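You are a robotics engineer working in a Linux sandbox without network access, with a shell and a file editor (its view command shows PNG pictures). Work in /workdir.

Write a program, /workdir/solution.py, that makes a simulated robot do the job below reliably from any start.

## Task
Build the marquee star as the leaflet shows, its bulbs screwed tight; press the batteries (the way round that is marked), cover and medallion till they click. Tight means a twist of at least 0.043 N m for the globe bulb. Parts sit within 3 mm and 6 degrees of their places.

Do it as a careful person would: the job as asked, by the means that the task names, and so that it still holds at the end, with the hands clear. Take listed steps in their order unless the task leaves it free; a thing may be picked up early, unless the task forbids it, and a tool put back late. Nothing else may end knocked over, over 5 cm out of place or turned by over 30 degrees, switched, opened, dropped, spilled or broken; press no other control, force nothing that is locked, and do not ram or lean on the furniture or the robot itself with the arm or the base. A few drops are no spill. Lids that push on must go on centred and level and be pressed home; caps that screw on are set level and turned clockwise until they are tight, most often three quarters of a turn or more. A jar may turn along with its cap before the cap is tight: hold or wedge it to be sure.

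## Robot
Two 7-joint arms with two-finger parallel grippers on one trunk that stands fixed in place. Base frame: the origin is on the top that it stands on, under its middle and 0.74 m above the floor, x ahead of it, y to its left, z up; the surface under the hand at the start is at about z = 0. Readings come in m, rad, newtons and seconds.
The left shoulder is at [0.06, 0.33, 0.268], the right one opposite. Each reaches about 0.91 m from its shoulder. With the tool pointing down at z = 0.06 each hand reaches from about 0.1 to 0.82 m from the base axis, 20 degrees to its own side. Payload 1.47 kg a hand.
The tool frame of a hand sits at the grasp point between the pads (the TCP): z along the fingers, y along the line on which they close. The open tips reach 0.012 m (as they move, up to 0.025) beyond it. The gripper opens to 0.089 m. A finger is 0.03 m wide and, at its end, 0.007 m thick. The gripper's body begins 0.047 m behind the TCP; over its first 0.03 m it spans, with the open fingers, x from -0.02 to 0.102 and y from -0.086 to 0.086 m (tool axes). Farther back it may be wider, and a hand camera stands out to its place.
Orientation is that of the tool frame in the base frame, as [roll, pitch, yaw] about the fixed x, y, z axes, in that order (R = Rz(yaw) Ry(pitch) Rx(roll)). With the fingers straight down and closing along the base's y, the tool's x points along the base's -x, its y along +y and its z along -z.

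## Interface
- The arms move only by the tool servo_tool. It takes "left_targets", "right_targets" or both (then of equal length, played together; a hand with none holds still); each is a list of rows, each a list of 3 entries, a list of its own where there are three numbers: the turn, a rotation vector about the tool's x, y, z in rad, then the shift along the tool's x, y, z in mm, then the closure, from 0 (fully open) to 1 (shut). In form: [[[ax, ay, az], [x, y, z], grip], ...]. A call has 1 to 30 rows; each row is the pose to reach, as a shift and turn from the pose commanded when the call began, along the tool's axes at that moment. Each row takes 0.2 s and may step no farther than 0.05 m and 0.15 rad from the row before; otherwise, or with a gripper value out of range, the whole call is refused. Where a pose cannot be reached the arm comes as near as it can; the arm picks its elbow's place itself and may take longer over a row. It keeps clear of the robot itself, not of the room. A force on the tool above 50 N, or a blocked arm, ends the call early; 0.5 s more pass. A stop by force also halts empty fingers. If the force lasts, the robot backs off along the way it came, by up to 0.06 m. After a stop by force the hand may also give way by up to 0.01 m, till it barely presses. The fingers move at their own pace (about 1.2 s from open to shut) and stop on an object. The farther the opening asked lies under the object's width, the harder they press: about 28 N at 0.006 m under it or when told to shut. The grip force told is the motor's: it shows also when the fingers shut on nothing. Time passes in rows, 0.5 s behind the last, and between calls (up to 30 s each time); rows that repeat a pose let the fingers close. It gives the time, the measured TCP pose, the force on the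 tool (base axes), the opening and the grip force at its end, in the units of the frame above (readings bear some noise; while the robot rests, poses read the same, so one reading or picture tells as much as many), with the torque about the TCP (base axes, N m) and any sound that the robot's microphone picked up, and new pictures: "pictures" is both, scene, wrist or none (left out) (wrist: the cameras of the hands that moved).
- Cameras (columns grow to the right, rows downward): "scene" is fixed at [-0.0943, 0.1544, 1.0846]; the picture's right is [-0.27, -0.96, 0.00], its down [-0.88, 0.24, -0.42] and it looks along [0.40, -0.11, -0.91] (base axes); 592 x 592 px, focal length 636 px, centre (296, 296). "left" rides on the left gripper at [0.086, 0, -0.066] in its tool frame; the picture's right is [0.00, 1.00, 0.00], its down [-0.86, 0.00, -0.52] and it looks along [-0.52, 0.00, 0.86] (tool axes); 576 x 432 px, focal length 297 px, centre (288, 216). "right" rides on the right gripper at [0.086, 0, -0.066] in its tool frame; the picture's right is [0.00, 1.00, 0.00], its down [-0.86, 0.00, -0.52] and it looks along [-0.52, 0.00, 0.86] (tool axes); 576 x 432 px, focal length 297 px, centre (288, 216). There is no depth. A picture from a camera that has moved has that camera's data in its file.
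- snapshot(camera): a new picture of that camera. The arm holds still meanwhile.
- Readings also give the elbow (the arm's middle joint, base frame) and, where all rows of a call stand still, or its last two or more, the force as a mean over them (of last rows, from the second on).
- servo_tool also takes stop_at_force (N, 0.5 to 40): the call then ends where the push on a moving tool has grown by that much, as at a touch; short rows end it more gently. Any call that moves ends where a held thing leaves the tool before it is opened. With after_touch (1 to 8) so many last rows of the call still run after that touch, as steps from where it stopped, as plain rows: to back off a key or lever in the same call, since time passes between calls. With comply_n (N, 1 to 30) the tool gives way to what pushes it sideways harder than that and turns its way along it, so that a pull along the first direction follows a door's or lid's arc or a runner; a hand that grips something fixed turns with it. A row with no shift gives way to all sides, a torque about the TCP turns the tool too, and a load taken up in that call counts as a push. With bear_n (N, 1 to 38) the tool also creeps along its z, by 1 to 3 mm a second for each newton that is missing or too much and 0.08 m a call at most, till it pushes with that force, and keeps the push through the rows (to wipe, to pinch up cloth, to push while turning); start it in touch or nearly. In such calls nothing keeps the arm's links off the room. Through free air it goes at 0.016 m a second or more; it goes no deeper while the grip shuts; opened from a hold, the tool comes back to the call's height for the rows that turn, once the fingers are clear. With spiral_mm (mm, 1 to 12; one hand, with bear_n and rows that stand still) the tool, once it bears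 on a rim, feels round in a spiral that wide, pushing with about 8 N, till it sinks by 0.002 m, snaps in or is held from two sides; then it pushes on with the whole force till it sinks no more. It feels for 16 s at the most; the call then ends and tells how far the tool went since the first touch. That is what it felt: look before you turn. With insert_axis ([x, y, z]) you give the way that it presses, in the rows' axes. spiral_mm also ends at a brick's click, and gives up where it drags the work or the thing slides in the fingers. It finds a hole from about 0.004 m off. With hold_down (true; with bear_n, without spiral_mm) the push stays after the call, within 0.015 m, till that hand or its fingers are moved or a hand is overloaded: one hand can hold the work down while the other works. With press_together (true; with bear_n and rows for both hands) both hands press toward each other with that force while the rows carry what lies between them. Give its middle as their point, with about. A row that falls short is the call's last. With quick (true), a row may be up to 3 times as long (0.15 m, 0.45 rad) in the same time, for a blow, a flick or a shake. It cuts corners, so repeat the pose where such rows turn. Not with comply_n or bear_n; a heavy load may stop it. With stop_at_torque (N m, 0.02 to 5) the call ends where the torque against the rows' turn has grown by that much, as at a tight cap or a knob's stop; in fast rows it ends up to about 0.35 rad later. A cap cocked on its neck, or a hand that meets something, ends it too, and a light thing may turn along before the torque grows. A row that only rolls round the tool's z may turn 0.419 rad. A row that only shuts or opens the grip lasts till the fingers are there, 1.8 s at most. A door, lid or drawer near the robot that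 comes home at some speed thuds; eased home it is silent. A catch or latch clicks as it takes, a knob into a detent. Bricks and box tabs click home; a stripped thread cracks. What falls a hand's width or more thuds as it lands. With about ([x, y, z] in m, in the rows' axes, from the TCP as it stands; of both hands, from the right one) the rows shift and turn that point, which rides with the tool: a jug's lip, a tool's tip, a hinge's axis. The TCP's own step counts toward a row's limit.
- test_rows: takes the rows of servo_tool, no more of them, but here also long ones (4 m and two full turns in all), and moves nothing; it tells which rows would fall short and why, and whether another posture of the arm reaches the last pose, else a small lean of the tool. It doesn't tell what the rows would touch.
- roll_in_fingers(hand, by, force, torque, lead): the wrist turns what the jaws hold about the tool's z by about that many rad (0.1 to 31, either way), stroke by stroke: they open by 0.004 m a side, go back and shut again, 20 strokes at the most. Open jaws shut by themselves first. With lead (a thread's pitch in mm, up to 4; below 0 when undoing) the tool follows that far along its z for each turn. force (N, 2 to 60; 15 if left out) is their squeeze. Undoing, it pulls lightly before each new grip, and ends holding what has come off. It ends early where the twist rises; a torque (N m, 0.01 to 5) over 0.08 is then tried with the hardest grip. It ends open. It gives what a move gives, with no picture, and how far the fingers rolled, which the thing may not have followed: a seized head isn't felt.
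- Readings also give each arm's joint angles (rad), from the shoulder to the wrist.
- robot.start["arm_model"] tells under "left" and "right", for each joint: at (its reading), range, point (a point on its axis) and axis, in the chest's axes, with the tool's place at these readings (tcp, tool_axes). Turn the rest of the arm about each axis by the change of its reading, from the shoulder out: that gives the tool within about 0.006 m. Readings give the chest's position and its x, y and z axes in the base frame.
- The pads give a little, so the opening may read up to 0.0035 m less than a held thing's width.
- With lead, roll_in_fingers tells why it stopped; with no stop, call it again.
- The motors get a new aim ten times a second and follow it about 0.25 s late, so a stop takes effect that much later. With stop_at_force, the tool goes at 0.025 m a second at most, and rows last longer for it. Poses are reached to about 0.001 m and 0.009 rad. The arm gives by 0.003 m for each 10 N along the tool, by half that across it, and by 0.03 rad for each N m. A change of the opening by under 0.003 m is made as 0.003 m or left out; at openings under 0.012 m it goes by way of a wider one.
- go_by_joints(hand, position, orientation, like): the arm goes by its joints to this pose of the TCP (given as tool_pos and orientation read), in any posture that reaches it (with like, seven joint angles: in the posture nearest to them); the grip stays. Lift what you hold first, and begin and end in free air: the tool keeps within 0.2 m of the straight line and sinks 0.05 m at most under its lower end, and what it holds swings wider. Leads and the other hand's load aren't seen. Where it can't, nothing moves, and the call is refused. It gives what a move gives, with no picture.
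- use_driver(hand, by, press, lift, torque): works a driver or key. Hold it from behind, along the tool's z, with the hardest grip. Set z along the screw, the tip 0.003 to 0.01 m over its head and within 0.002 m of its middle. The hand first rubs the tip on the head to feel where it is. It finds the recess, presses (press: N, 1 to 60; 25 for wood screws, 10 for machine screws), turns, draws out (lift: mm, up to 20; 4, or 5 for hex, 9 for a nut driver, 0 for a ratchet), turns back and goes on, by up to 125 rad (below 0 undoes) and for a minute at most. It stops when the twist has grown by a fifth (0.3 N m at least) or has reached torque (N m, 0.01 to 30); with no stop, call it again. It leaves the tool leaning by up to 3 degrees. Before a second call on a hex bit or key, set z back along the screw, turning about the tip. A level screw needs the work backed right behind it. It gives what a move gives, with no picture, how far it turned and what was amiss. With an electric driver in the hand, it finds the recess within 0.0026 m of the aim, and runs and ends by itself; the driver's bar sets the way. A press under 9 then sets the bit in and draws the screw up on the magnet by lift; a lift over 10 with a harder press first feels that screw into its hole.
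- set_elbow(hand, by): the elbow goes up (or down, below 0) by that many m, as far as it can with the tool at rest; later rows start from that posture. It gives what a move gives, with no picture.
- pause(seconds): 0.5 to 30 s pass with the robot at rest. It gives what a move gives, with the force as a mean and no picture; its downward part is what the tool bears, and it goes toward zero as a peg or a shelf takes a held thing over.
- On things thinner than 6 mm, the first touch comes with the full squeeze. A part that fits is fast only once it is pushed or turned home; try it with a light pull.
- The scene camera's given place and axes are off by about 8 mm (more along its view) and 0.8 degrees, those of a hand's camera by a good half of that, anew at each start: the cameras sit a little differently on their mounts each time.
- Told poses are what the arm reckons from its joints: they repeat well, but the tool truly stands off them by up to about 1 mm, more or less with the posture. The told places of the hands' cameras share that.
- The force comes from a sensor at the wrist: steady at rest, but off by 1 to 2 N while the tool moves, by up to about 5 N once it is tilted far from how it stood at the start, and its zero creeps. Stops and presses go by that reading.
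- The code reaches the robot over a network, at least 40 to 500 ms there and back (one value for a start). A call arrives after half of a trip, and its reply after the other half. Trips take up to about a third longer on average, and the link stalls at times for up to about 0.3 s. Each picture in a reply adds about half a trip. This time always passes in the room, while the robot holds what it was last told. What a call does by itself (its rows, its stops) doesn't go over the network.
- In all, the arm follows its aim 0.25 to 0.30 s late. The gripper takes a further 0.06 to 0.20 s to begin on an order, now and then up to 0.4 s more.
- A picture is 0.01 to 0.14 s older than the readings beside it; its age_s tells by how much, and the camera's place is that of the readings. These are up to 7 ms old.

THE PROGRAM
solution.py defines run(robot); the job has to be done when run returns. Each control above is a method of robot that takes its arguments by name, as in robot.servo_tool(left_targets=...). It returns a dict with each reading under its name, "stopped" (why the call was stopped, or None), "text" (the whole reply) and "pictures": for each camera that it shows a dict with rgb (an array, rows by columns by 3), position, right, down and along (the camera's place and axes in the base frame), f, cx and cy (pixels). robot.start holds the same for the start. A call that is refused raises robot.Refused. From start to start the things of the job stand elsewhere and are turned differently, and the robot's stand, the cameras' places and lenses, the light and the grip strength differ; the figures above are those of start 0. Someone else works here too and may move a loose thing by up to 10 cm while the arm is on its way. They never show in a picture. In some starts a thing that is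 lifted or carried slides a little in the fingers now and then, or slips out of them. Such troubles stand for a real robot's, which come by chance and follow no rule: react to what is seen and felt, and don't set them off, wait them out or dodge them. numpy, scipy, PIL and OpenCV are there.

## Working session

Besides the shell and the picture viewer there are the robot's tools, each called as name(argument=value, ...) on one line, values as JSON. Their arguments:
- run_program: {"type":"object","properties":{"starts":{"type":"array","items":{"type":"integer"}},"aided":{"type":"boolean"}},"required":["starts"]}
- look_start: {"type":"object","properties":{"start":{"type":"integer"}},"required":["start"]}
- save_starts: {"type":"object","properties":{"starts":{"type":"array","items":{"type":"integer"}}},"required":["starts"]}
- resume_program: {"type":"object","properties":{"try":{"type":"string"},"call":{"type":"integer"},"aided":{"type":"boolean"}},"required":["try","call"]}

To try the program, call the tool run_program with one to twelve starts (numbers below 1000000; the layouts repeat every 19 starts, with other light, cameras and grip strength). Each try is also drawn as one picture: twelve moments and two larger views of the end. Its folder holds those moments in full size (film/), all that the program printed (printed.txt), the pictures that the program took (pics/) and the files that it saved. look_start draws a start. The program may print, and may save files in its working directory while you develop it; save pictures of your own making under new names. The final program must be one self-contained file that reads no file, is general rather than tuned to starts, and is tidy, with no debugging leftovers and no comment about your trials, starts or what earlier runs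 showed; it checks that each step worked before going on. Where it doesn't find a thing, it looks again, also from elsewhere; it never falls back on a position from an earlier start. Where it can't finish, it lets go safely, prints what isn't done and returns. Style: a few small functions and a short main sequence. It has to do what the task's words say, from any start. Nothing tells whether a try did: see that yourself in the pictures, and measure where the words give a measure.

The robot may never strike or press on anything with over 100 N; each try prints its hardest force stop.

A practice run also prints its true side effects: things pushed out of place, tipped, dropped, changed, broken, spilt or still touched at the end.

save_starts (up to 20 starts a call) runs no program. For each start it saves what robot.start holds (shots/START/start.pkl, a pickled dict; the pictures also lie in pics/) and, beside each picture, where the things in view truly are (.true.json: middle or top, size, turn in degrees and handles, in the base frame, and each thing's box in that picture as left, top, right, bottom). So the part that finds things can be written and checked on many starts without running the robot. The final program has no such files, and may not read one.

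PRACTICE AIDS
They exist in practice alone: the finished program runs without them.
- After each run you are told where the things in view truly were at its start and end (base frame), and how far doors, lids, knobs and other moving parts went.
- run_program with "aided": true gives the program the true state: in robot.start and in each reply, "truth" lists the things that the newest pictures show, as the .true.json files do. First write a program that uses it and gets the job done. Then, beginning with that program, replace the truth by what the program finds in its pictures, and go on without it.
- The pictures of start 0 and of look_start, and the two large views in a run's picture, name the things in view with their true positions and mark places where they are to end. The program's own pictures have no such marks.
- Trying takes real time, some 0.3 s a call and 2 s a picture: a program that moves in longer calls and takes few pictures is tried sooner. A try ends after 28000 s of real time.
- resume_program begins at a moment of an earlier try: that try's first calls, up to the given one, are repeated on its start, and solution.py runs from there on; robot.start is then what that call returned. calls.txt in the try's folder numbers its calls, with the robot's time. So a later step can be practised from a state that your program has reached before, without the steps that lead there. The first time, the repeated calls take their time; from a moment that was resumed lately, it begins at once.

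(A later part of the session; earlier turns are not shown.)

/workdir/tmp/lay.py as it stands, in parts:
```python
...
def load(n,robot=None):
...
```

run_program(starts=[119,120,121,122,123,124,125,126,127,128,129,130])

```text
start 119: the program ran to its end; ended at 1712 s after 925 calls; force stops 0; side effects: none; picture: runs/032_start119/film.png
truly, at the start (base frame, m): star shell middle [0.307, 0.228, 0.021], turned -105.0 degrees; star face middle [0.26, 0.598, 0.01], turned -114.0 degrees; battery middle [0.176, -0.024, 0.011], turned -57.0 degrees; battery middle [0.214, 0.001, 0.011], turned 123.0 degrees; battery cover middle [0.058, 0.195, 0.008], turned -103.0 degrees; globe bulb middle [0.337, -0.308, 0.016], turned 17.0 degrees; globe bulb middle [0.431, -0.124, 0.016], turned -134.0 degrees; globe bulb middle [0.456, -0.205, 0.016], turned 63.0 degrees; globe bulb middle [0.192, -0.236, 0.016], turned -85.0 degrees; globe bulb middle [0.108, -0.124, 0.016], turned -158.0 degrees; medallion middle [0.087, -0.009, 0.013], turned -12.0 degrees; leaflet middle [0.582, 0.245, 0.133], turned -87.0 degrees; bulb holder middle [0.332, -0.055, 0.01], turned -90.0 degrees; battery rest middle [0.195, -0.011, 0.004], turned -57.0 degrees
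truly, at the end (base frame, m): star shell middle [0.312, 0.227, 0.021], turned -110.0 degrees; star face middle [0.293, 0.241, 0.038], turned 34.0 degrees; globe bulb middle [0.23, 0.212, 0.051], turned 26.0 degrees; globe bulb middle [0.344, 0.288, 0.051], turned 156.0 degrees; globe bulb middle [0.297, 0.159, 0.051], turned 48.0 degrees; globe bulb middle [0.367, 0.206, 0.051], turned 128.0 degrees; globe bulb middle [0.26, 0.291, 0.051], turned -72.0 degrees; medallion middle [0.3, 0.231, 0.044], turned -66.0 degrees; leaflet middle [0.582, 0.245, 0.133], turned -87.0 degrees; battery rest middle [0.195, -0.012, 0.004], turned -57.0 degrees; bulb holder middle [0.331, -0.056, 0.01], turned -90.0 degrees
Setback: can't line the bulb up
Not done: nothing

start 120: the program ran to its end; ended at 1306 s after 899 calls; force stops 0; side effects: none; picture: runs/032_start120/film.png
truly, at the start (base frame, m): star shell middle [0.348, 0.161, 0.021], turned -90.0 degrees; star face middle [0.291, 0.487, 0.01], turned -176.0 degrees; battery middle [0.163, -0.042, 0.011], turned -95.0 degrees; battery middle [0.209, -0.046, 0.011], turned 85.0 degrees; battery cover middle [0.155, 0.156, 0.008], turned -123.0 degrees; globe bulb middle [0.352, -0.273, 0.017], turned -172.0 degrees; globe bulb middle [0.145, 0.046, 0.016], turned -64.0 degrees; globe bulb middle [0.491, -0.168, 0.016], turned -179.0 degrees; globe bulb middle [0.497, 0.022, 0.017], turned -99.0 degrees; globe bulb middle [0.139, -0.154, 0.016], turned 176.0 degrees; medallion middle [0.531, -0.099, 0.013], turned -16.0 degrees; bulb holder middle [0.382, -0.105, 0.01], turned -90.0 degrees; leaflet middle [0.636, 0.267, 0.133], turned -92.0 degrees; battery rest middle [0.186, -0.044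, 0.004], turned -95.0 degrees
truly, at the end (base frame, m): star shell middle [0.35, 0.161, 0.021], turned -96.0 degrees; star face middle [0.34, 0.15, 0.038], turned -168.0 degrees; globe bulb middle [0.408, 0.155, 0.051], turned 104.0 degrees; globe bulb middle [0.366, 0.228, 0.051], turned 164.0 degrees; globe bulb middle [0.352, 0.092, 0.051], turned 32.0 degrees; globe bulb middle [0.275, 0.125, 0.051], turned 103.0 degrees; globe bulb middle [0.283, 0.21, 0.051], turned -32.0 degrees; medallion middle [0.337, 0.162, 0.044], turned -57.0 degrees; battery rest middle [0.186, -0.044, 0.004], turned -95.0 degrees; bulb holder middle [0.382, -0.105, 0.01], turned -90.0 degrees; leaflet middle [0.636, 0.267, 0.133], turned -92.0 degrees
Setback: the right arm can't get there
Not done: nothing

start 121: the program ran to its end; ended at 1268 s after 791 calls; force stops 0; side effects: none; picture: runs/032_start121/film.png
truly, at the start (base frame, m): star shell middle [0.357, 0.241, 0.021], turned -87.0 degrees; star face middle [0.236, 0.533, 0.01], turned 1.0 degrees; battery middle [0.242, 0.055, 0.011], turned -95.0 degrees; battery middle [0.288, 0.051, 0.011], turned 85.0 degrees; battery cover middle [0.098, 0.056, 0.008], turned -24.0 degrees; globe bulb middle [0.137, 0.185, 0.016], turned -90.0 degrees; globe bulb middle [0.242, -0.072, 0.016], turned -10.0 degrees; globe bulb middle [0.294, -0.228, 0.016], turned -54.0 degrees; globe bulb middle [0.537, -0.046, 0.016], turned -11.0 degrees; globe bulb middle [0.098, -0.074, 0.016], turned 73.0 degrees; medallion middle [0.382, -0.272, 0.013], turned -123.0 degrees; leaflet middle [0.63, 0.23, 0.133], turned -85.0 degrees; bulb holder middle [0.382, -0.055, 0.01], turned -90.0 degrees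; battery rest middle [0.265, 0.053, 0.004], turned -95.0 degrees
truly, at the end (base frame, m): star shell middle [0.358, 0.242, 0.021], turned -93.0 degrees; star face middle [0.357, 0.242, 0.038], turned -93.0 degrees; globe bulb middle [0.371, 0.309, 0.051], turned 111.0 degrees; globe bulb middle [0.417, 0.238, 0.051], turned -160.0 degrees; globe bulb middle [0.285, 0.203, 0.051], turned -81.0 degrees; globe bulb middle [0.364, 0.173, 0.051], turned 23.0 degrees; globe bulb middle [0.29, 0.288, 0.051], turned 65.0 degrees; medallion middle [0.345, 0.243, 0.044], turned -52.0 degrees; battery rest middle [0.265, 0.053, 0.004], turned -95.0 degrees; leaflet middle [0.63, 0.23, 0.133], turned -85.0 degrees; bulb holder middle [0.381, -0.052, 0.01], turned -90.0 degrees
Not done: nothing

start 122: the program ran to its end; ended at 1296 s after 867 calls; force stops 0; side effects: none; picture: runs/032_start122/film.png
truly, at the start (base frame, m): star shell middle [0.353, 0.176, 0.021], turned -89.0 degrees; star face middle [0.314, 0.512, 0.01], turned -4.0 degrees; battery middle [0.169, -0.04, 0.011], turned -125.0 degrees; battery middle [0.207, -0.066, 0.011], turned 55.0 degrees; battery cover middle [0.124, -0.181, 0.008], turned -92.0 degrees; globe bulb middle [0.17, -0.274, 0.016], turned 173.0 degrees; globe bulb middle [0.563, -0.082, 0.016], turned 118.0 degrees; globe bulb middle [0.445, 0.003, 0.017], turned 77.0 degrees; globe bulb middle [0.45, -0.136, 0.016], turned -92.0 degrees; globe bulb middle [0.315, -0.301, 0.016], turned -45.0 degrees; medallion middle [0.107, 0.16, 0.013], turned -151.0 degrees; bulb holder middle [0.369, -0.103, 0.01], turned -93.0 degrees; leaflet middle [0.641, 0.181, 0.133], turned -85.0 degrees; battery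 rest middle [0.188, -0.053, 0.004], turned -125.0 degrees
truly, at the end (base frame, m): star shell middle [0.359, 0.177, 0.021], turned -92.0 degrees; star face middle [0.349, 0.166, 0.038], turned -164.0 degrees; globe bulb middle [0.365, 0.108, 0.051], turned 123.0 degrees; globe bulb middle [0.286, 0.138, 0.051], turned -136.0 degrees; globe bulb middle [0.371, 0.245, 0.051], turned 15.0 degrees; globe bulb middle [0.418, 0.175, 0.051], turned 33.0 degrees; globe bulb middle [0.289, 0.223, 0.051], turned -138.0 degrees; medallion middle [0.346, 0.178, 0.044], turned 62.0 degrees; leaflet middle [0.641, 0.181, 0.133], turned -85.0 degrees; bulb holder middle [0.369, -0.103, 0.01], turned -93.0 degrees; battery rest middle [0.189, -0.053, 0.004], turned -125.0 degrees
Setback: the left arm was stopped: stopped (left hand): the held thing left the tool; the commanded pose is now the measured one
Not done: nothing

start 123: the program ran to its end; ended at 1180 s after 800 calls; force stops 0; side effects: none; picture: runs/032_start123/film.png
truly, at the start (base frame, m): star shell middle [0.34, 0.068, 0.021], turned -86.0 degrees; star face middle [0.333, 0.393, 0.01], turned -84.0 degrees; battery middle [0.23, -0.173, 0.011], turned -98.0 degrees; battery middle [0.276, -0.18, 0.011], turned 82.0 degrees; battery cover middle [0.515, -0.226, 0.008], turned -106.0 degrees; globe bulb middle [0.352, -0.139, 0.036], turned -90.0 degrees; globe bulb middle [0.303, -0.275, 0.022], turned -162.0 degrees; globe bulb middle [0.032, -0.137, 0.016], turned 168.0 degrees; globe bulb middle [0.452, -0.109, 0.016], turned 70.0 degrees; medallion middle [0.456, -0.357, 0.013], turned -37.0 degrees; leaflet middle [0.63, 0.054, 0.133], turned -89.0 degrees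; bulb holder middle [0.382, -0.205, 0.01], turned -90.0 degrees; battery rest middle [0.253, -0.177, 0.004], turned -98.0 degrees
truly, at the end (base frame, m): star shell middle [0.342, 0.065, 0.021], turned -92.0 degrees; star face middle [0.333, 0.054, 0.038], turned -164.0 degrees; globe bulb middle [0.27, 0.025, 0.051], turned -152.0 degrees; globe bulb middle [0.401, 0.063, 0.051], turned -157.0 degrees; globe bulb middle [0.349, -0.004, 0.051], turned -161.0 degrees; globe bulb middle [0.273, 0.109, 0.051], turned 161.0 degrees; globe bulb middle [0.354, 0.133, 0.051], turned -150.0 degrees; medallion middle [0.329, 0.066, 0.044], turned 105.0 degrees; battery rest middle [0.253, -0.177, 0.004], turned -98.0 degrees; leaflet middle [0.63, 0.054, 0.133], turned -89.0 degrees; bulb holder middle [0.382, -0.203, 0.01], turned -91.0 degrees
Not done: nothing

start 124: the program ran to its end; ended at 1482 s after 906 calls; force stops 0; side effects: none; picture: runs/032_start124/film.png
truly, at the start (base frame, m): star shell middle [0.314, 0.177, 0.021], turned -90.0 degrees; star face middle [0.388, 0.488, 0.01], turned 96.0 degrees; battery middle [0.218, -0.045, 0.011], turned -92.0 degrees; battery middle [0.264, -0.047, 0.011], turned 88.0 degrees; battery cover middle [0.246, -0.24, 0.008], turned 117.0 degrees; globe bulb middle [0.305, -0.022, 0.023], turned 95.0 degrees; globe bulb middle [0.501, -0.171, 0.016], turned -63.0 degrees; globe bulb middle [0.373, -0.219, 0.016], turned -171.0 degrees; medallion middle [0.236, -0.127, 0.013], turned -173.0 degrees; leaflet middle [0.634, 0.233, 0.133], turned -88.0 degrees; bulb holder middle [0.382, -0.105, 0.01], turned -90.0 degrees; battery rest middle [0.241, -0.046, 0.004], turned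 -92.0 degrees
truly, at the end (base frame, m): star shell middle [0.315, 0.179, 0.021], turned -92.0 degrees; star face middle [0.293, 0.186, 0.038], turned 52.0 degrees; globe bulb middle [0.322, 0.11, 0.051], turned -169.0 degrees; globe bulb middle [0.245, 0.223, 0.051], turned 167.0 degrees; globe bulb middle [0.327, 0.247, 0.051], turned -137.0 degrees; globe bulb middle [0.243, 0.139, 0.051], turned 103.0 degrees; globe bulb middle [0.374, 0.177, 0.051], turned -5.0 degrees; medallion middle [0.302, 0.179, 0.044], turned -13.0 degrees; battery rest middle [0.24, -0.046, 0.004], turned -92.0 degrees; bulb holder middle [0.382, -0.105, 0.01], turned -90.0 degrees; leaflet middle [0.634, 0.233, 0.133], turned -88.0 degrees
Setback: can't line the bulb up
Not done: nothing

start 125: the program ran to its end; ended at 1789 s after 962 calls; force stops 0; side effects: none; picture: runs/032_start125/film.png
truly, at the start (base frame, m): star shell middle [0.314, 0.229, 0.021], turned -86.0 degrees; star face middle [0.216, 0.535, 0.01], turned 96.0 degrees; battery middle [0.116, 0.022, 0.011], turned -108.0 degrees; battery middle [0.16, 0.008, 0.011], turned 72.0 degrees; battery cover middle [0.052, -0.123, 0.008], turned 60.0 degrees; globe bulb middle [0.119, 0.111, 0.016], turned 1.0 degrees; globe bulb middle [0.44, 0.012, 0.016], turned -87.0 degrees; globe bulb middle [0.225, -0.125, 0.016], turned -85.0 degrees; globe bulb middle [0.33, -0.257, 0.016], turned 178.0 degrees; globe bulb middle [0.144, -0.209, 0.016], turned 26.0 degrees; medallion middle [0.23, -0.175, 0.013], turned -1.0 degrees; bulb holder middle [0.332, -0.055, 0.01], turned -90.0 degrees; leaflet middle [0.591, 0.252, 0.133], turned -93.0 degrees; battery rest middle [0.138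, 0.015, 0.004], turned -108.0 degrees
truly, at the end (base frame, m): star shell middle [0.314, 0.23, 0.021], turned -86.0 degrees; star face middle [0.216, 0.535, 0.01], turned 96.0 degrees; battery cover middle [0.303, 0.23, 0.023], turned 95.0 degrees; globe bulb middle [0.119, 0.111, 0.016], turned 1.0 degrees; globe bulb middle [0.44, 0.012, 0.016], turned -87.0 degrees; globe bulb middle [0.225, -0.125, 0.016], turned -85.0 degrees; globe bulb middle [0.33, -0.257, 0.016], turned 178.0 degrees; leaflet middle [0.591, 0.252, 0.133], turned -93.0 degrees; battery rest middle [0.138, 0.015, 0.004], turned -108.0 degrees; bulb holder middle [0.332, -0.055, 0.01], turned -90.0 degrees
Setback: the left arm can't get there
Setback: the left hand did not get there: stopped in row 10 (left hand): the held thing left the tool; the commanded pose is now the measured one
Setback: the cover is not where it was
Setback: the cover is not where it was
Setback: the cover is not where it was
Setback: the cover is not where it was
Setback: the cover is not where it was
Setback: the cover is not where it was
Setback: the cover is not where it was
Not done: cover, face, bulb, bulb, bulb, bulb, bulb, medallion

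start 126: the program ran to its end; ended at 1255 s after 783 calls; force stops 0; side effects: none; picture: runs/032_start126/film.png
truly, at the start (base frame, m): star shell middle [0.345, 0.151, 0.021], turned -88.0 degrees; star face middle [0.298, 0.502, 0.01], turned 84.0 degrees; battery middle [0.098, 0.036, 0.011], turned -74.0 degrees; battery middle [0.142, 0.048, 0.011], turned 106.0 degrees; battery cover middle [0.457, -0.294, 0.008], turned -81.0 degrees; globe bulb middle [0.115, 0.204, 0.016], turned -157.0 degrees; globe bulb middle [0.225, -0.224, 0.016], turned -20.0 degrees; globe bulb middle [0.234, -0.16, 0.016], turned -110.0 degrees; globe bulb middle [0.132, -0.137, 0.016], turned -95.0 degrees; medallion middle [0.101, -0.204, 0.013], turned 5.0 degrees; leaflet middle [0.598, 0.142, 0.133], turned -92.0 degrees; bulb holder middle [0.382, -0.105, 0.01], turned -90.0 degrees; battery rest middle [0.12, 0.042, 0.004], turned -74.0 degrees; d-shaped letter middle [0.376, -0.747, 0.008], turned -93.0 degrees
truly, at the end (base frame, m): star shell middle [0.346, 0.152, 0.021], turned -92.0 degrees; star face middle [0.337, 0.141, 0.038], turned -164.0 degrees; globe bulb middle [0.357, 0.22, 0.051], turned 136.0 degrees; globe bulb middle [0.276, 0.196, 0.051], turned -53.0 degrees; globe bulb middle [0.405, 0.15, 0.051], turned -58.0 degrees; globe bulb middle [0.274, 0.111, 0.051], turned -131.0 degrees; globe bulb middle [0.354, 0.083, 0.051], turned 118.0 degrees; medallion middle [0.334, 0.152, 0.044], turned -85.0 degrees; leaflet middle [0.598, 0.142, 0.133], turned -92.0 degrees; battery rest middle [0.119, 0.042, 0.004], turned -74.0 degrees; bulb holder middle [0.382, -0.106, 0.01], turned -90.0 degrees
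Not done: nothing

start 127: the program ran to its end; ended at 1489 s after 843 calls; force stops 0; side effects: none; picture: runs/032_start127/film.png
truly, at the start (base frame, m): star shell middle [0.288, 0.239, 0.021], turned -87.0 degrees; star face middle [0.118, 0.561, 0.01], turned -124.0 degrees; battery middle [0.169, 0.041, 0.011], turned -111.0 degrees; battery middle [0.212, 0.025, 0.011], turned 69.0 degrees; battery cover middle [0.512, -0.097, 0.008], turned 62.0 degrees; globe bulb middle [0.268, -0.183, 0.016], turned 63.0 degrees; globe bulb middle [0.082, 0.204, 0.016], turned 22.0 degrees; globe bulb middle [0.464, -0.234, 0.016], turned -126.0 degrees; globe bulb middle [0.2, -0.243, 0.016], turned 58.0 degrees; globe bulb middle [-0.018, -0.116, 0.016], turned -130.0 degrees; medallion middle [0.16, -0.064, 0.013], turned -124.0 degrees; leaflet middle [0.565, 0.247, 0.133], turned -79.0 degrees; bulb holder middle [0.332, -0.055, 0.01], turned -90.0 degrees; battery rest middle [0.19, 0.033, 0.004], turned -111.0 degrees
truly, at the end (base frame, m): star shell middle [0.289, 0.24, 0.021], turned -92.0 degrees; star face middle [0.266, 0.234, 0.038], turned 124.0 degrees; globe bulb middle [0.216, 0.2, 0.051], turned -101.0 degrees; globe bulb middle [0.3, 0.308, 0.051], turned -10.0 degrees; globe bulb middle [0.296, 0.171, 0.051], turned 7.0 degrees; globe bulb middle [0.348, 0.238, 0.051], turned 169.0 degrees; globe bulb middle [0.219, 0.285, 0.051], turned 78.0 degrees; medallion middle [0.276, 0.24, 0.044], turned 55.0 degrees; battery rest middle [0.19, 0.033, 0.004], turned -111.0 degrees; leaflet middle [0.565, 0.247, 0.133], turned -79.0 degrees; bulb holder middle [0.332, -0.055, 0.01], turned -90.0 degrees
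Not done: nothing

start 128: the program ran to its end; ended at 1424 s after 833 calls; force stops 0; side effects: none; picture: runs/032_start128/film.png
truly, at the start (base frame, m): star shell middle [0.357, 0.206, 0.021], turned -88.0 degrees; star face middle [0.393, 0.531, 0.01], turned 5.0 degrees; battery middle [0.231, -0.005, 0.011], turned -100.0 degrees; battery middle [0.276, -0.013, 0.011], turned 80.0 degrees; battery cover middle [0.06, 0.111, 0.008], turned 173.0 degrees; globe bulb middle [0.529, -0.147, 0.016], turned -28.0 degrees; globe bulb middle [0.055, -0.089, 0.016], turned -11.0 degrees; globe bulb middle [0.166, 0.136, 0.016], turned 173.0 degrees; globe bulb middle [0.444, 0.002, 0.022], turned -22.0 degrees; globe bulb middle [0.327, -0.26, 0.016], turned 134.0 degrees; medallion middle [0.228, -0.27, 0.013], turned 44.0 degrees; leaflet middle [0.643, 0.161, 0.133], turned -86.0 degrees; bulb holder middle [0.375, -0.086, 0.01], turned -88.0 degrees; battery rest middle [0.253, -0.009, 0.004], turned -100.0 degrees
truly, at the end (base frame, m): star shell middle [0.353, 0.205, 0.021], turned -92.0 degrees; star face middle [0.331, 0.213, 0.038], turned 52.0 degrees; globe bulb middle [0.283, 0.249, 0.051], turned -70.0 degrees; globe bulb middle [0.412, 0.203, 0.051], turned 51.0 degrees; globe bulb middle [0.28, 0.165, 0.051], turned 141.0 degrees; globe bulb middle [0.364, 0.273, 0.051], turned -64.0 degrees; globe bulb middle [0.36, 0.136, 0.051], turned -120.0 degrees; medallion middle [0.34, 0.205, 0.044], turned 78.0 degrees; battery rest middle [0.253, -0.009, 0.004], turned -100.0 degrees; leaflet middle [0.643, 0.161, 0.133], turned -86.0 degrees; bulb holder middle [0.374, -0.086, 0.01], turned -88.0 degrees
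Not done: nothing

start 129: the program ran to its end; ended at 1382 s after 865 calls; force stops 0; side effects: none; picture: runs/032_start129/film.png
truly, at the start (base frame, m): star shell middle [0.295, 0.22, 0.021], turned -90.0 degrees; star face middle [0.269, 0.524, 0.01], turned -151.0 degrees; battery middle [0.163, 0.033, 0.011], turned -107.0 degrees; battery middle [0.207, 0.02, 0.011], turned 73.0 degrees; battery cover middle [0.092, 0.199, 0.008], turned 30.0 degrees; globe bulb middle [0.273, -0.274, 0.016], turned -86.0 degrees; globe bulb middle [0.252, -0.091, 0.022], turned 175.0 degrees; globe bulb middle [0.243, 0.051, 0.017], turned 169.0 degrees; globe bulb middle [0.414, 0.005, 0.016], turned -124.0 degrees; globe bulb middle [0.418, -0.122, 0.022], turned -4.0 degrees; medallion middle [0.169, -0.227, 0.013], turned -92.0 degrees; leaflet middle [0.576, 0.305, 0.133], turned -83.0 degrees; bulb holder middle [0.326, -0.05, 0.01], turned -80.0 degrees; battery rest middle [0.185, 0.026, 0.004], turned -107.0 degrees
truly, at the end (base frame, m): star shell middle [0.295, 0.22, 0.021], turned -92.0 degrees; star face middle [0.285, 0.209, 0.038], turned -164.0 degrees; globe bulb middle [0.223, 0.181, 0.051], turned 35.0 degrees; globe bulb middle [0.226, 0.265, 0.051], turned 114.0 degrees; globe bulb middle [0.308, 0.288, 0.051], turned 142.0 degrees; globe bulb middle [0.355, 0.218, 0.051], turned -42.0 degrees; globe bulb middle [0.302, 0.151, 0.051], turned -117.0 degrees; medallion middle [0.282, 0.221, 0.044], turned -179.0 degrees; battery rest middle [0.184, 0.026, 0.004], turned -107.0 degrees; leaflet middle [0.576, 0.305, 0.133], turned -83.0 degrees; bulb holder middle [0.326, -0.05, 0.01], turned -80.0 degrees
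Not done: nothing

start 130: the program ran to its end; ended at 1165 s after 765 calls; force stops 0; side effects: none; picture: runs/032_start130/film.png
truly, at the start (base frame, m): star shell middle [0.319, 0.248, 0.021], turned 175.0 degrees; star face middle [0.216, 0.591, 0.01], turned -142.0 degrees; battery middle [0.218, -0.034, 0.011], turned -101.0 degrees; battery middle [0.263, -0.043, 0.011], turned 79.0 degrees; battery cover middle [0.11, 0.035, 0.008], turned -12.0 degrees; globe bulb middle [0.459, 0.02, 0.022], turned -33.0 degrees; globe bulb middle [0.135, -0.222, 0.016], turned 179.0 degrees; globe bulb middle [0.424, -0.215, 0.016], turned 18.0 degrees; globe bulb middle [0.131, -0.097, 0.016], turned -113.0 degrees; globe bulb middle [0.625, 0.005, 0.016], turned -4.0 degrees; medallion middle [0.296, -0.175, 0.013], turned 148.0 degrees; leaflet middle [0.616, 0.332, 0.133], turned -99.0 degrees; bulb holder middle [0.368, -0.028, 0.01], turned -96.0 degrees; battery rest middle [0.241, -0.039, 0.004], turned -101.0 degrees
truly, at the end (base frame, m): star shell middle [0.319, 0.251, 0.021], turned 171.0 degrees; star face middle [0.319, 0.252, 0.038], turned 171.0 degrees; globe bulb middle [0.372, 0.314, 0.051], turned 8.0 degrees; globe bulb middle [0.309, 0.192, 0.051], turned -156.0 degrees; globe bulb middle [0.385, 0.23, 0.051], turned 150.0 degrees; globe bulb middle [0.289, 0.328, 0.051], turned -24.0 degrees; globe bulb middle [0.25, 0.253, 0.051], turned -45.0 degrees; medallion middle [0.321, 0.263, 0.044], turned 156.0 degrees; leaflet middle [0.616, 0.332, 0.133], turned -99.0 degrees; bulb holder middle [0.368, -0.028, 0.01], turned -95.0 degrees; battery rest middle [0.241, -0.038, 0.004], turned -101.0 degrees
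Not done: nothing
```

save_starts(starts=[119,120,122,124,125])

```text
shots/119: start.pkl, pics/000_scene.true.json, pics/000_right.true.json, pics/000_left.true.json
shots/120: start.pkl, pics/000_scene.true.json, pics/000_right.true.json, pics/000_left.true.json
shots/122: start.pkl, pics/000_scene.true.json, pics/000_right.true.json, pics/000_left.true.json
shots/124: start.pkl, pics/000_scene.true.json, pics/000_right.true.json, pics/000_left.true.json
shots/125: start.pkl, pics/000_scene.true.json, pics/000_right.true.json, pics/000_left.true.json
```

View /workdir/runs/032_start125/film.png

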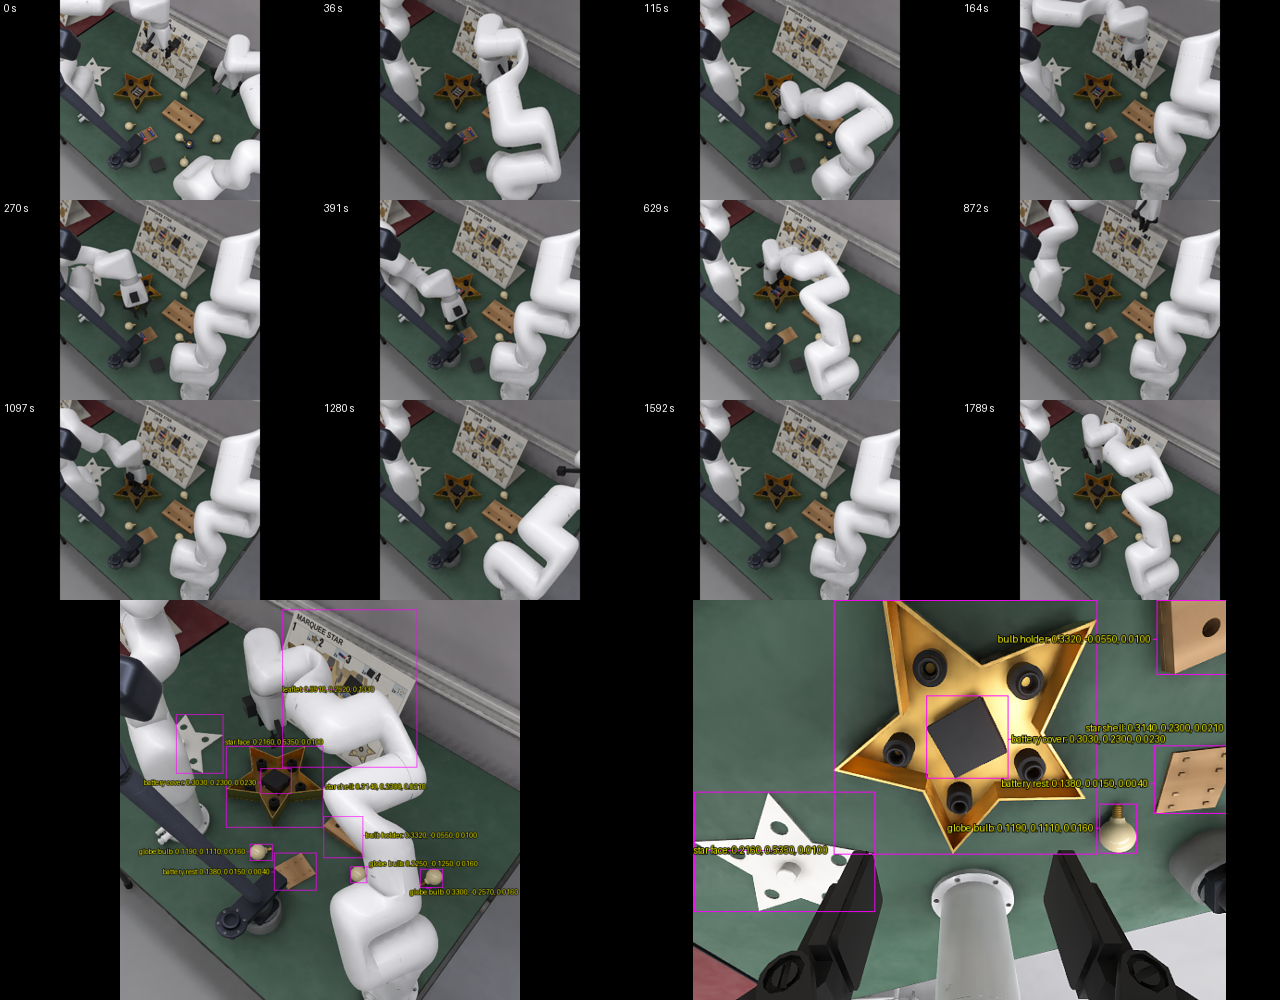

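```bash
cd /workdir && cat tmp/hf.py; ls runs/032_start125 runs/032_start125/pics | head -30; ls runs/032_start125/pics | wc -l; sed -n 110,200p runs/032_start125/calls.txt | tr '\n' ';'
```

```text
# loader for hook-free runs
exec(open('/workdir/dev/lib.py').read())
import re,os
from PIL import Image
class HF:
    class Refused(Exception): pass
    def __init__(s,run):
        n=int(run.split('start')[-1].strip('/'))
        s.start=pickle.load(open('/workdir/shots/%d/start.pkl'%n,'rb'))
        fs=sorted((int(os.path.basename(f).split('_')[0]),f) for f in glob.glob(run+'/pics/*.png') if '/000_' not in f)
        calls=[(int(l.split()[0]),float(l.split()[1])) for l in open(run+'/calls.txt') if 'snapshot' in l]
        assert len(fs)==len(calls),(len(fs),len(calls))
        s.shots=[(c,t,f,json.load(open(f[:-4]+'.json'))) for (c,t),(k,f) in zip(calls,fs)]; s.k=0
    def seek(s,call): s.k=[i for i,x in enumerate(s.shots) if x[0]>=call][0]
    def side(s): return 'right' if 'right' in s.shots[s.k][2] else 'left'
    def far(s): return s.k<len(s.shots) and abs(s.shots[s.k][3]['position'][2]-0.5)<0.02
    def snapshot(s,camera):
        c,t,f,j=s.shots[s.k]; s.k+=1; assert camera in f
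        p=dict(j,rgb=np.array(Image.open(f).convert('RGB')))
        cam=frame(j['position'],Rotation.from_matrix(np.array([j['right'],j['down'],j['along']]).T).as_rotvec())
        a=s.world.arms[camera=='right']; 
        if not hasattr(s,'c'):
            s.c={}
            for b in s.world.arms:
                q=s.start['pictures'][b.name]; c0=frame(q['position'],Rotation.from_matrix(np.array([q['right'],q['down'],q['along']]).T).as_rotvec()); s.c[b.name]=inv(b.pose)@c0
        a.pose=cam@inv(s.c[camera]); s.world.other(a).joints=PARKED.copy()
        jn,ok=a.chain.solve(a.pose[None],a.chain.seeds(a.pose[None],0,0)); a.joints=jn[0]
        return {'pictures':{camera:p}}
travel=vantage=lambda *a,**k:None
def far_views(r,w,n=99):
    o=[]
    while r.far() and len(o)<n: o.append(w.look(w.arms[r.side()=='right']))
    return o
def prep(run):
    r=HF(run); w=World(r); r.world=w
    views=far_views(r,w); find_room(w,views); find_shell(w,views)
    for a in reversed(w.arms): calibrate(w,a)
    return r,w,views
def parts(w): return '; '.join(t.kind.name+' '+' '.join('%.0f'%x for x in show(t.pose)[[0,1,2,5]]) for t in w.things)
runs/032_start125:
calls.txt
film
film.png
pics
printed.txt
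solution.py

runs/032_start125/pics:
000_left.json
000_left.png
000_right.json
000_right.png
000_scene.json
000_scene.png
007_left.json
007_left.png
010_left.json
010_left.png
014_left.json
014_left.png
018_left.json
018_left.png
023_right.json
023_right.png
026_right.json
026_right.png
030_right.json
030_right.png
034_right.json
496
110 219.4 s snapshot;111 224.9 s servo_tool;112 227.1 s go_by_joints;113 229.5 s go_by_joints;114 232.2 s go_by_joints;115 234.6 s go_by_joints;116 235.8 s go_by_joints;117 236.0 s test_rows;118 236.2 s snapshot;119 238.1 s go_by_joints;120 240.2 s go_by_joints;121 243.4 s go_by_joints;122 245.8 s go_by_joints;123 247.9 s go_by_joints;124 250.0 s go_by_joints;125 251.5 s go_by_joints;126 254.4 s go_by_joints;127 256.6 s go_by_joints;128 258.2 s go_by_joints;129 260.3 s go_by_joints;130 263.0 s go_by_joints;131 263.6 s test_rows;132 270.3 s servo_tool;133 277.1 s servo_tool;134 283.8 s servo_tool;135 290.6 s servo_tool;136 297.4 s servo_tool;137 304.3 s servo_tool;138 304.5 s test_rows;139 304.8 s snapshot;140 311.3 s go_by_joints;141 314.3 s go_by_joints;142 317.0 s go_by_joints;143 319.7 s go_by_joints;144 319.9 s test_rows;145 320.2 s snapshot;146 322.9 s go_by_joints;147 325.0 s go_by_joints;148 328.1 s go_by_joints;149 331.2 s go_by_joints;150 333.9 s go_by_joints;151 336.1 s go_by_joints;152 337.5 s go_by_joints;153 340.4 s go_by_joints;154 343.2 s go_by_joints;155 344.9 s go_by_joints;156 347.5 s go_by_joints;157 349.4 s go_by_joints;158 349.9 s test_rows;159 356.7 s servo_tool;160 363.5 s servo_tool;161 370.3 s servo_tool;162 377.2 s servo_tool;163 384.2 s servo_tool;164 391.0 s servo_tool;165 391.2 s test_rows;166 391.4 s snapshot;167 397.3 s go_by_joints;168 400.3 s go_by_joints;169 403.4 s go_by_joints;170 404.8 s go_by_joints;171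 405.9 s go_by_joints;172 406.1 s test_rows;173 406.4 s snapshot;174 409.1 s go_by_joints;175 410.6 s go_by_joints;176 413.0 s go_by_joints;177 416.0 s go_by_joints;178 418.8 s go_by_joints;179 421.7 s go_by_joints;180 423.1 s go_by_joints;181 426.0 s go_by_joints;182 428.0 s go_by_joints;183 429.7 s go_by_joints;184 431.6 s go_by_joints;185 434.4 s go_by_joints;186 434.9 s test_rows;187 441.7 s servo_tool;188 448.5 s servo_tool;189 455.3 s servo_tool;190 462.1 s servo_tool;191 468.9 s servo_tool;192 475.6 s servo_tool;193 475.9 s test_rows;194 476.1 s snapshot;195 478.1 s go_by_joints;196 478.4 s test_rows;197 479.6 s servo_tool;198 482.4 s servo_tool;199 482.6 s snapshot;200 484.5 s servo_tool;
```

```bash
cd /workdir && export OMP_NUM_THREADS=1 OPENBLAS_NUM_THREADS=1 && cat > tmp/mon.py <<'E'
# montage of hook-free pictures: mon.py RUN from to [cols]
import sys,glob,os,cv2,numpy as np
run,a,b=sys.argv[1],int(sys.argv[2]),int(sys.argv[3]); cols=int(sys.argv[4]) if len(sys.argv)>4 else 5
fs=sorted((int(os.path.basename(f).split('_')[0]),f) for f in glob.glob(run+'/pics/*.png') if '/000_' not in f)
calls=[(int(l.split()[0]),float(l.split()[1])) for l in open(run+'/calls.txt') if 'snapshot' in l]
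W=1600//cols; H=W*3//4; ims=[]
for (c,t),(k,f) in zip(calls,fs):
    if a<=c<=b:
        im=cv2.resize(cv2.imread(f),(W,H),interpolation=cv2.INTER_AREA); cv2.putText(im,'%d %s %.0fs'%(c,f.split('_')[-1][0],t),(4,18),0,.6,(0,255,255),2); ims.append(im)
while len(ims)%cols: ims.append(np.zeros((H,W,3),np.uint8))
cv2.imwrite('/workdir/tmp/mon.jpg',np.vstack([np.hstack(ims[i:i+cols]) for i in range(0,len(ims),cols)])); print(len(ims))
E
python tmp/mon.py runs/032_start125 60 235
```

```text
25
```

View /workdir/tmp/mon.jpg

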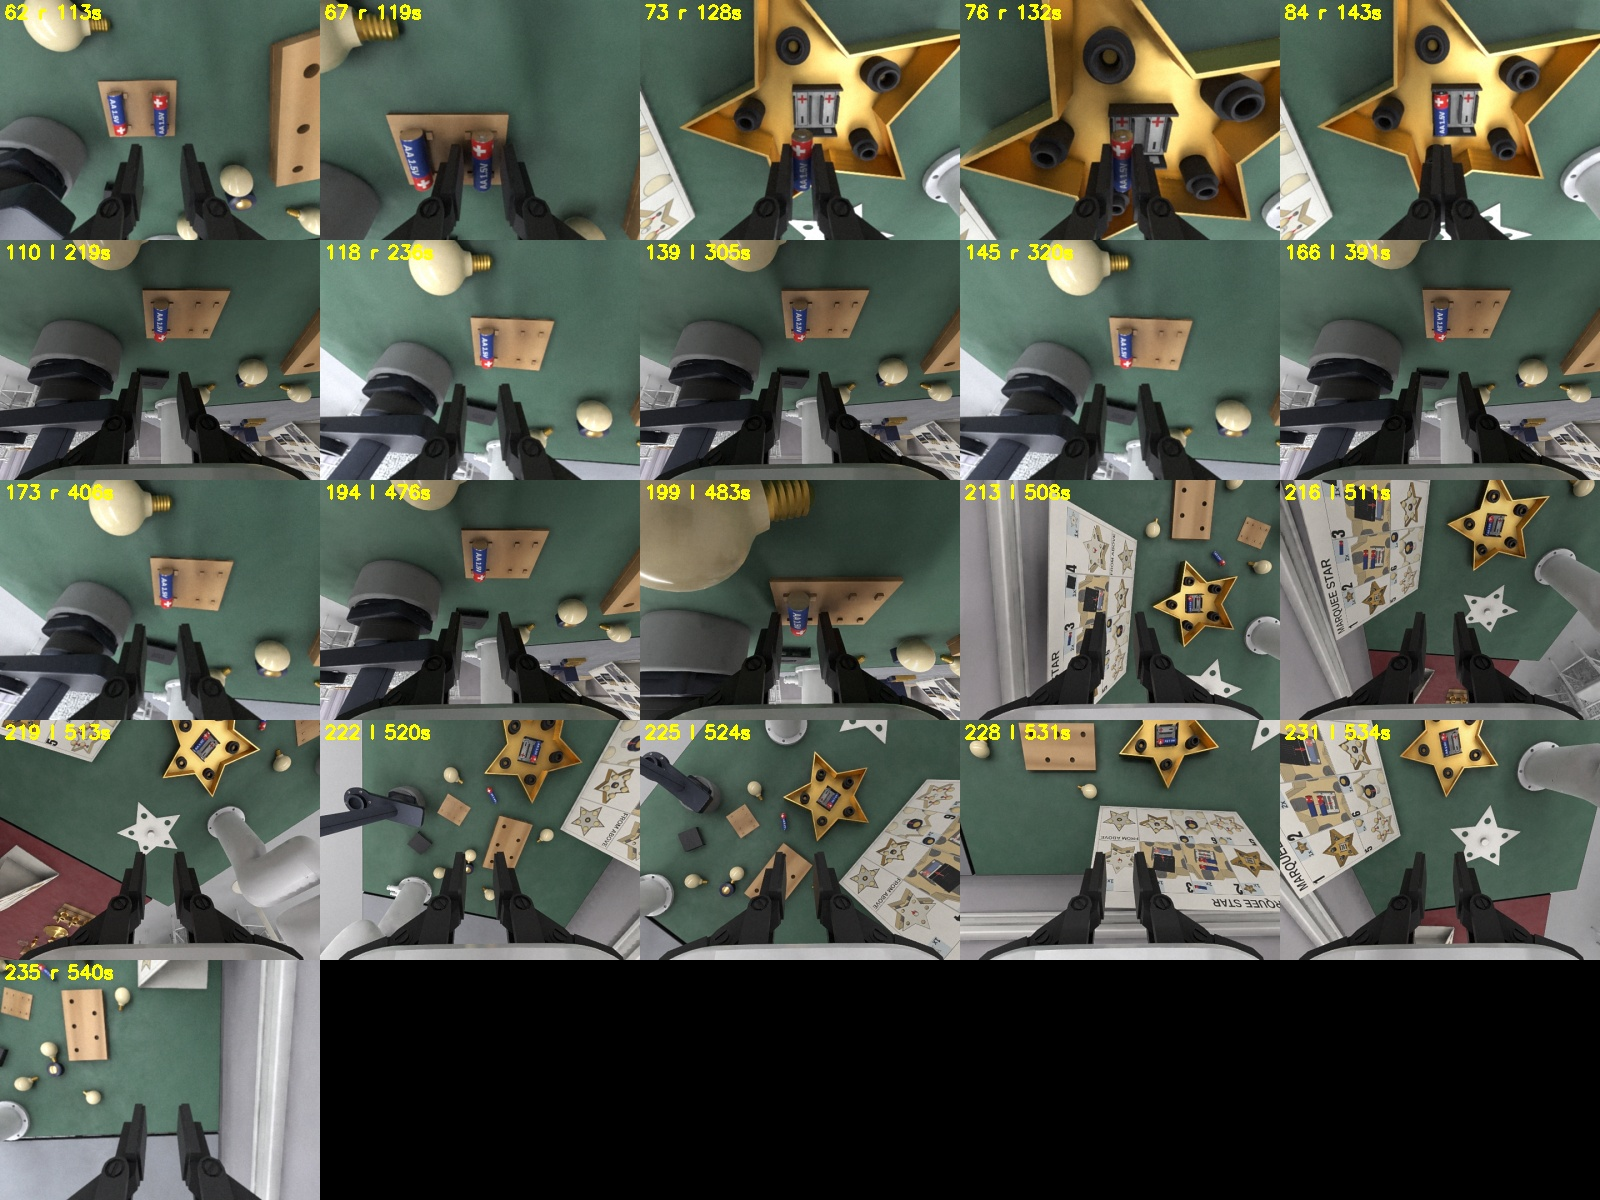

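```bash
cd /workdir && python tmp/mon.py runs/032_start125 290 480; sed -n 300,375p runs/032_start125/calls.txt | tr '\n' ';'
```

```text
55
300 663.0 s snapshot;301 665.3 s servo_tool;302 667.0 s servo_tool;303 668.4 s servo_tool;304 670.6 s go_by_joints;305 670.9 s test_rows;306 671.1 s snapshot;307 674.3 s servo_tool;308 677.3 s servo_tool;309 679.3 s servo_tool;310 680.7 s servo_tool;311 685.9 s servo_tool;312 687.3 s servo_tool;313 689.7 s go_by_joints;314 689.9 s test_rows;315 690.2 s snapshot;316 691.8 s go_by_joints;317 692.1 s test_rows;318 692.4 s snapshot;319 694.0 s go_by_joints;320 694.2 s test_rows;321 694.5 s snapshot;322 699.5 s go_by_joints;323 699.8 s test_rows;324 700.0 s snapshot;325 703.2 s go_by_joints;326 703.4 s test_rows;327 703.6 s snapshot;328 710.9 s go_by_joints;329 711.3 s test_rows;330 711.6 s snapshot;331 713.9 s go_by_joints;332 714.1 s test_rows;333 714.4 s snapshot;334 716.8 s go_by_joints;335 719.8 s go_by_joints;336 720.0 s test_rows;337 720.3 s snapshot;338 722.0 s go_by_joints;339 722.2 s test_rows;340 722.5 s snapshot;341 724.2 s go_by_joints;342 724.5 s test_rows;343 724.7 s snapshot;344 729.8 s go_by_joints;345 730.1 s test_rows;346 730.3 s snapshot;347 733.4 s go_by_joints;348 733.6 s test_rows;349 733.8 s snapshot;350 741.1 s go_by_joints;351 741.3 s test_rows;352 741.6 s snapshot;353 743.9 s go_by_joints;354 744.2 s test_rows;355 744.4 s snapshot;356 777.6 s go_by_joints;357 779.8 s go_by_joints;358 782.0 s go_by_joints;359 782.2 s test_rows;360 782.5 s snapshot;361 785.4 s go_by_joints;362 785.7 s test_rows;363 786.0 s snapshot;364 789.0 s go_by_joints;365 789.2 s test_rows;366 789.4 s snapshot;367 792.4 s go_by_joints;368 792.6 s test_rows;369 792.9 s snapshot;370 804.2 s go_by_joints;371 804.4 s test_rows;372 804.7 s snapshot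;373 806.5 s go_by_joints;374 806.8 s test_rows;375 807.0 s snapshot;
```

View /workdir/tmp/mon.jpg

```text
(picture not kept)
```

```bash
cd /workdir && cat > tmp/surv.py <<'E'
# where in a hook-free run the surveys begin
import sys,glob,os,json
for run in sys.argv[1:]:
    fs=sorted((int(os.path.basename(f).split('_')[0]),f) for f in glob.glob(run+'/pics/*.json') if '/000_' not in f)
    calls=[(int(l.split()[0]),float(l.split()[1])) for l in open(run+'/calls.txt') if 'snapshot' in l]
    far=[abs(json.load(open(f))['position'][2]-.5)<.02 for k,f in fs]
    print(run,[(calls[i],calls[i-1]) for i in range(1,len(far)) if far[i] and not far[i-1]])
E
python tmp/surv.py runs/032_start{119,120,122,124}
```

```text
runs/032_start119 [((398, 714.3), (389, 698.8))]
runs/032_start120 [((358, 498.2), (344, 476.1))]
runs/032_start122 [((167, 233.6), (157, 218.4))]
runs/032_start124 [((359, 555.6), (350, 538.3))]
```

```bash
cd /workdir && python tmp/mon.py runs/032_start119 335 392 4; cp tmp/mon.jpg tmp/mon1.jpg; python tmp/mon.py runs/032_start124 300 352 4; cp tmp/mon.jpg tmp/mon2.jpg; sed -n 335,398p runs/032_start119/calls.txt | sed 's/go_by_joints/J/;s/servo_tool/S/;s/snapshot/PIC/;s/test_rows/t/' | tr '\n' ';'
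```

```text
16
16
335 616.8 s S;336 617.3 s PIC;337 619.8 s S;338 621.4 s S;339 623.0 s S;340 627.1 s J;341 627.5 s t;342 628.0 s PIC;343 629.8 s S;344 632.7 s S;345 633.2 s PIC;346 635.1 s S;347 636.5 s J;348 637.0 s t;349 637.4 s PIC;350 639.1 s S;351 642.1 s S;352 642.6 s PIC;353 644.6 s S;354 646.3 s J;355 646.8 s t;356 647.2 s PIC;357 649.1 s S;358 652.2 s S;359 652.6 s PIC;360 654.6 s S;361 656.2 s J;362 656.6 s t;363 657.1 s PIC;364 658.9 s S;365 662.0 s S;366 662.5 s PIC;367 665.8 s S;368 667.3 s J;369 667.7 s t;370 668.2 s PIC;371 670.2 s S;372 673.2 s S;373 673.6 s PIC;374 675.5 s S;375 677.1 s J;376 677.5 s t;377 677.9 s PIC;378 679.7 s S;379 682.7 s S;380 683.1 s PIC;381 684.9 s S;382 687.0 s S;383 688.8 s S;384 692.7 s J;385 693.1 s t;386 693.6 s PIC;387 695.2 s S;388 698.4 s S;389 698.8 s PIC;390 700.4 s S;391 703.9 s S;392 705.2 s S;393 706.8 s S;394 709.2 s J;395 711.4 s J;396 713.5 s J;397 713.9 s t;398 714.3 s PIC;
```

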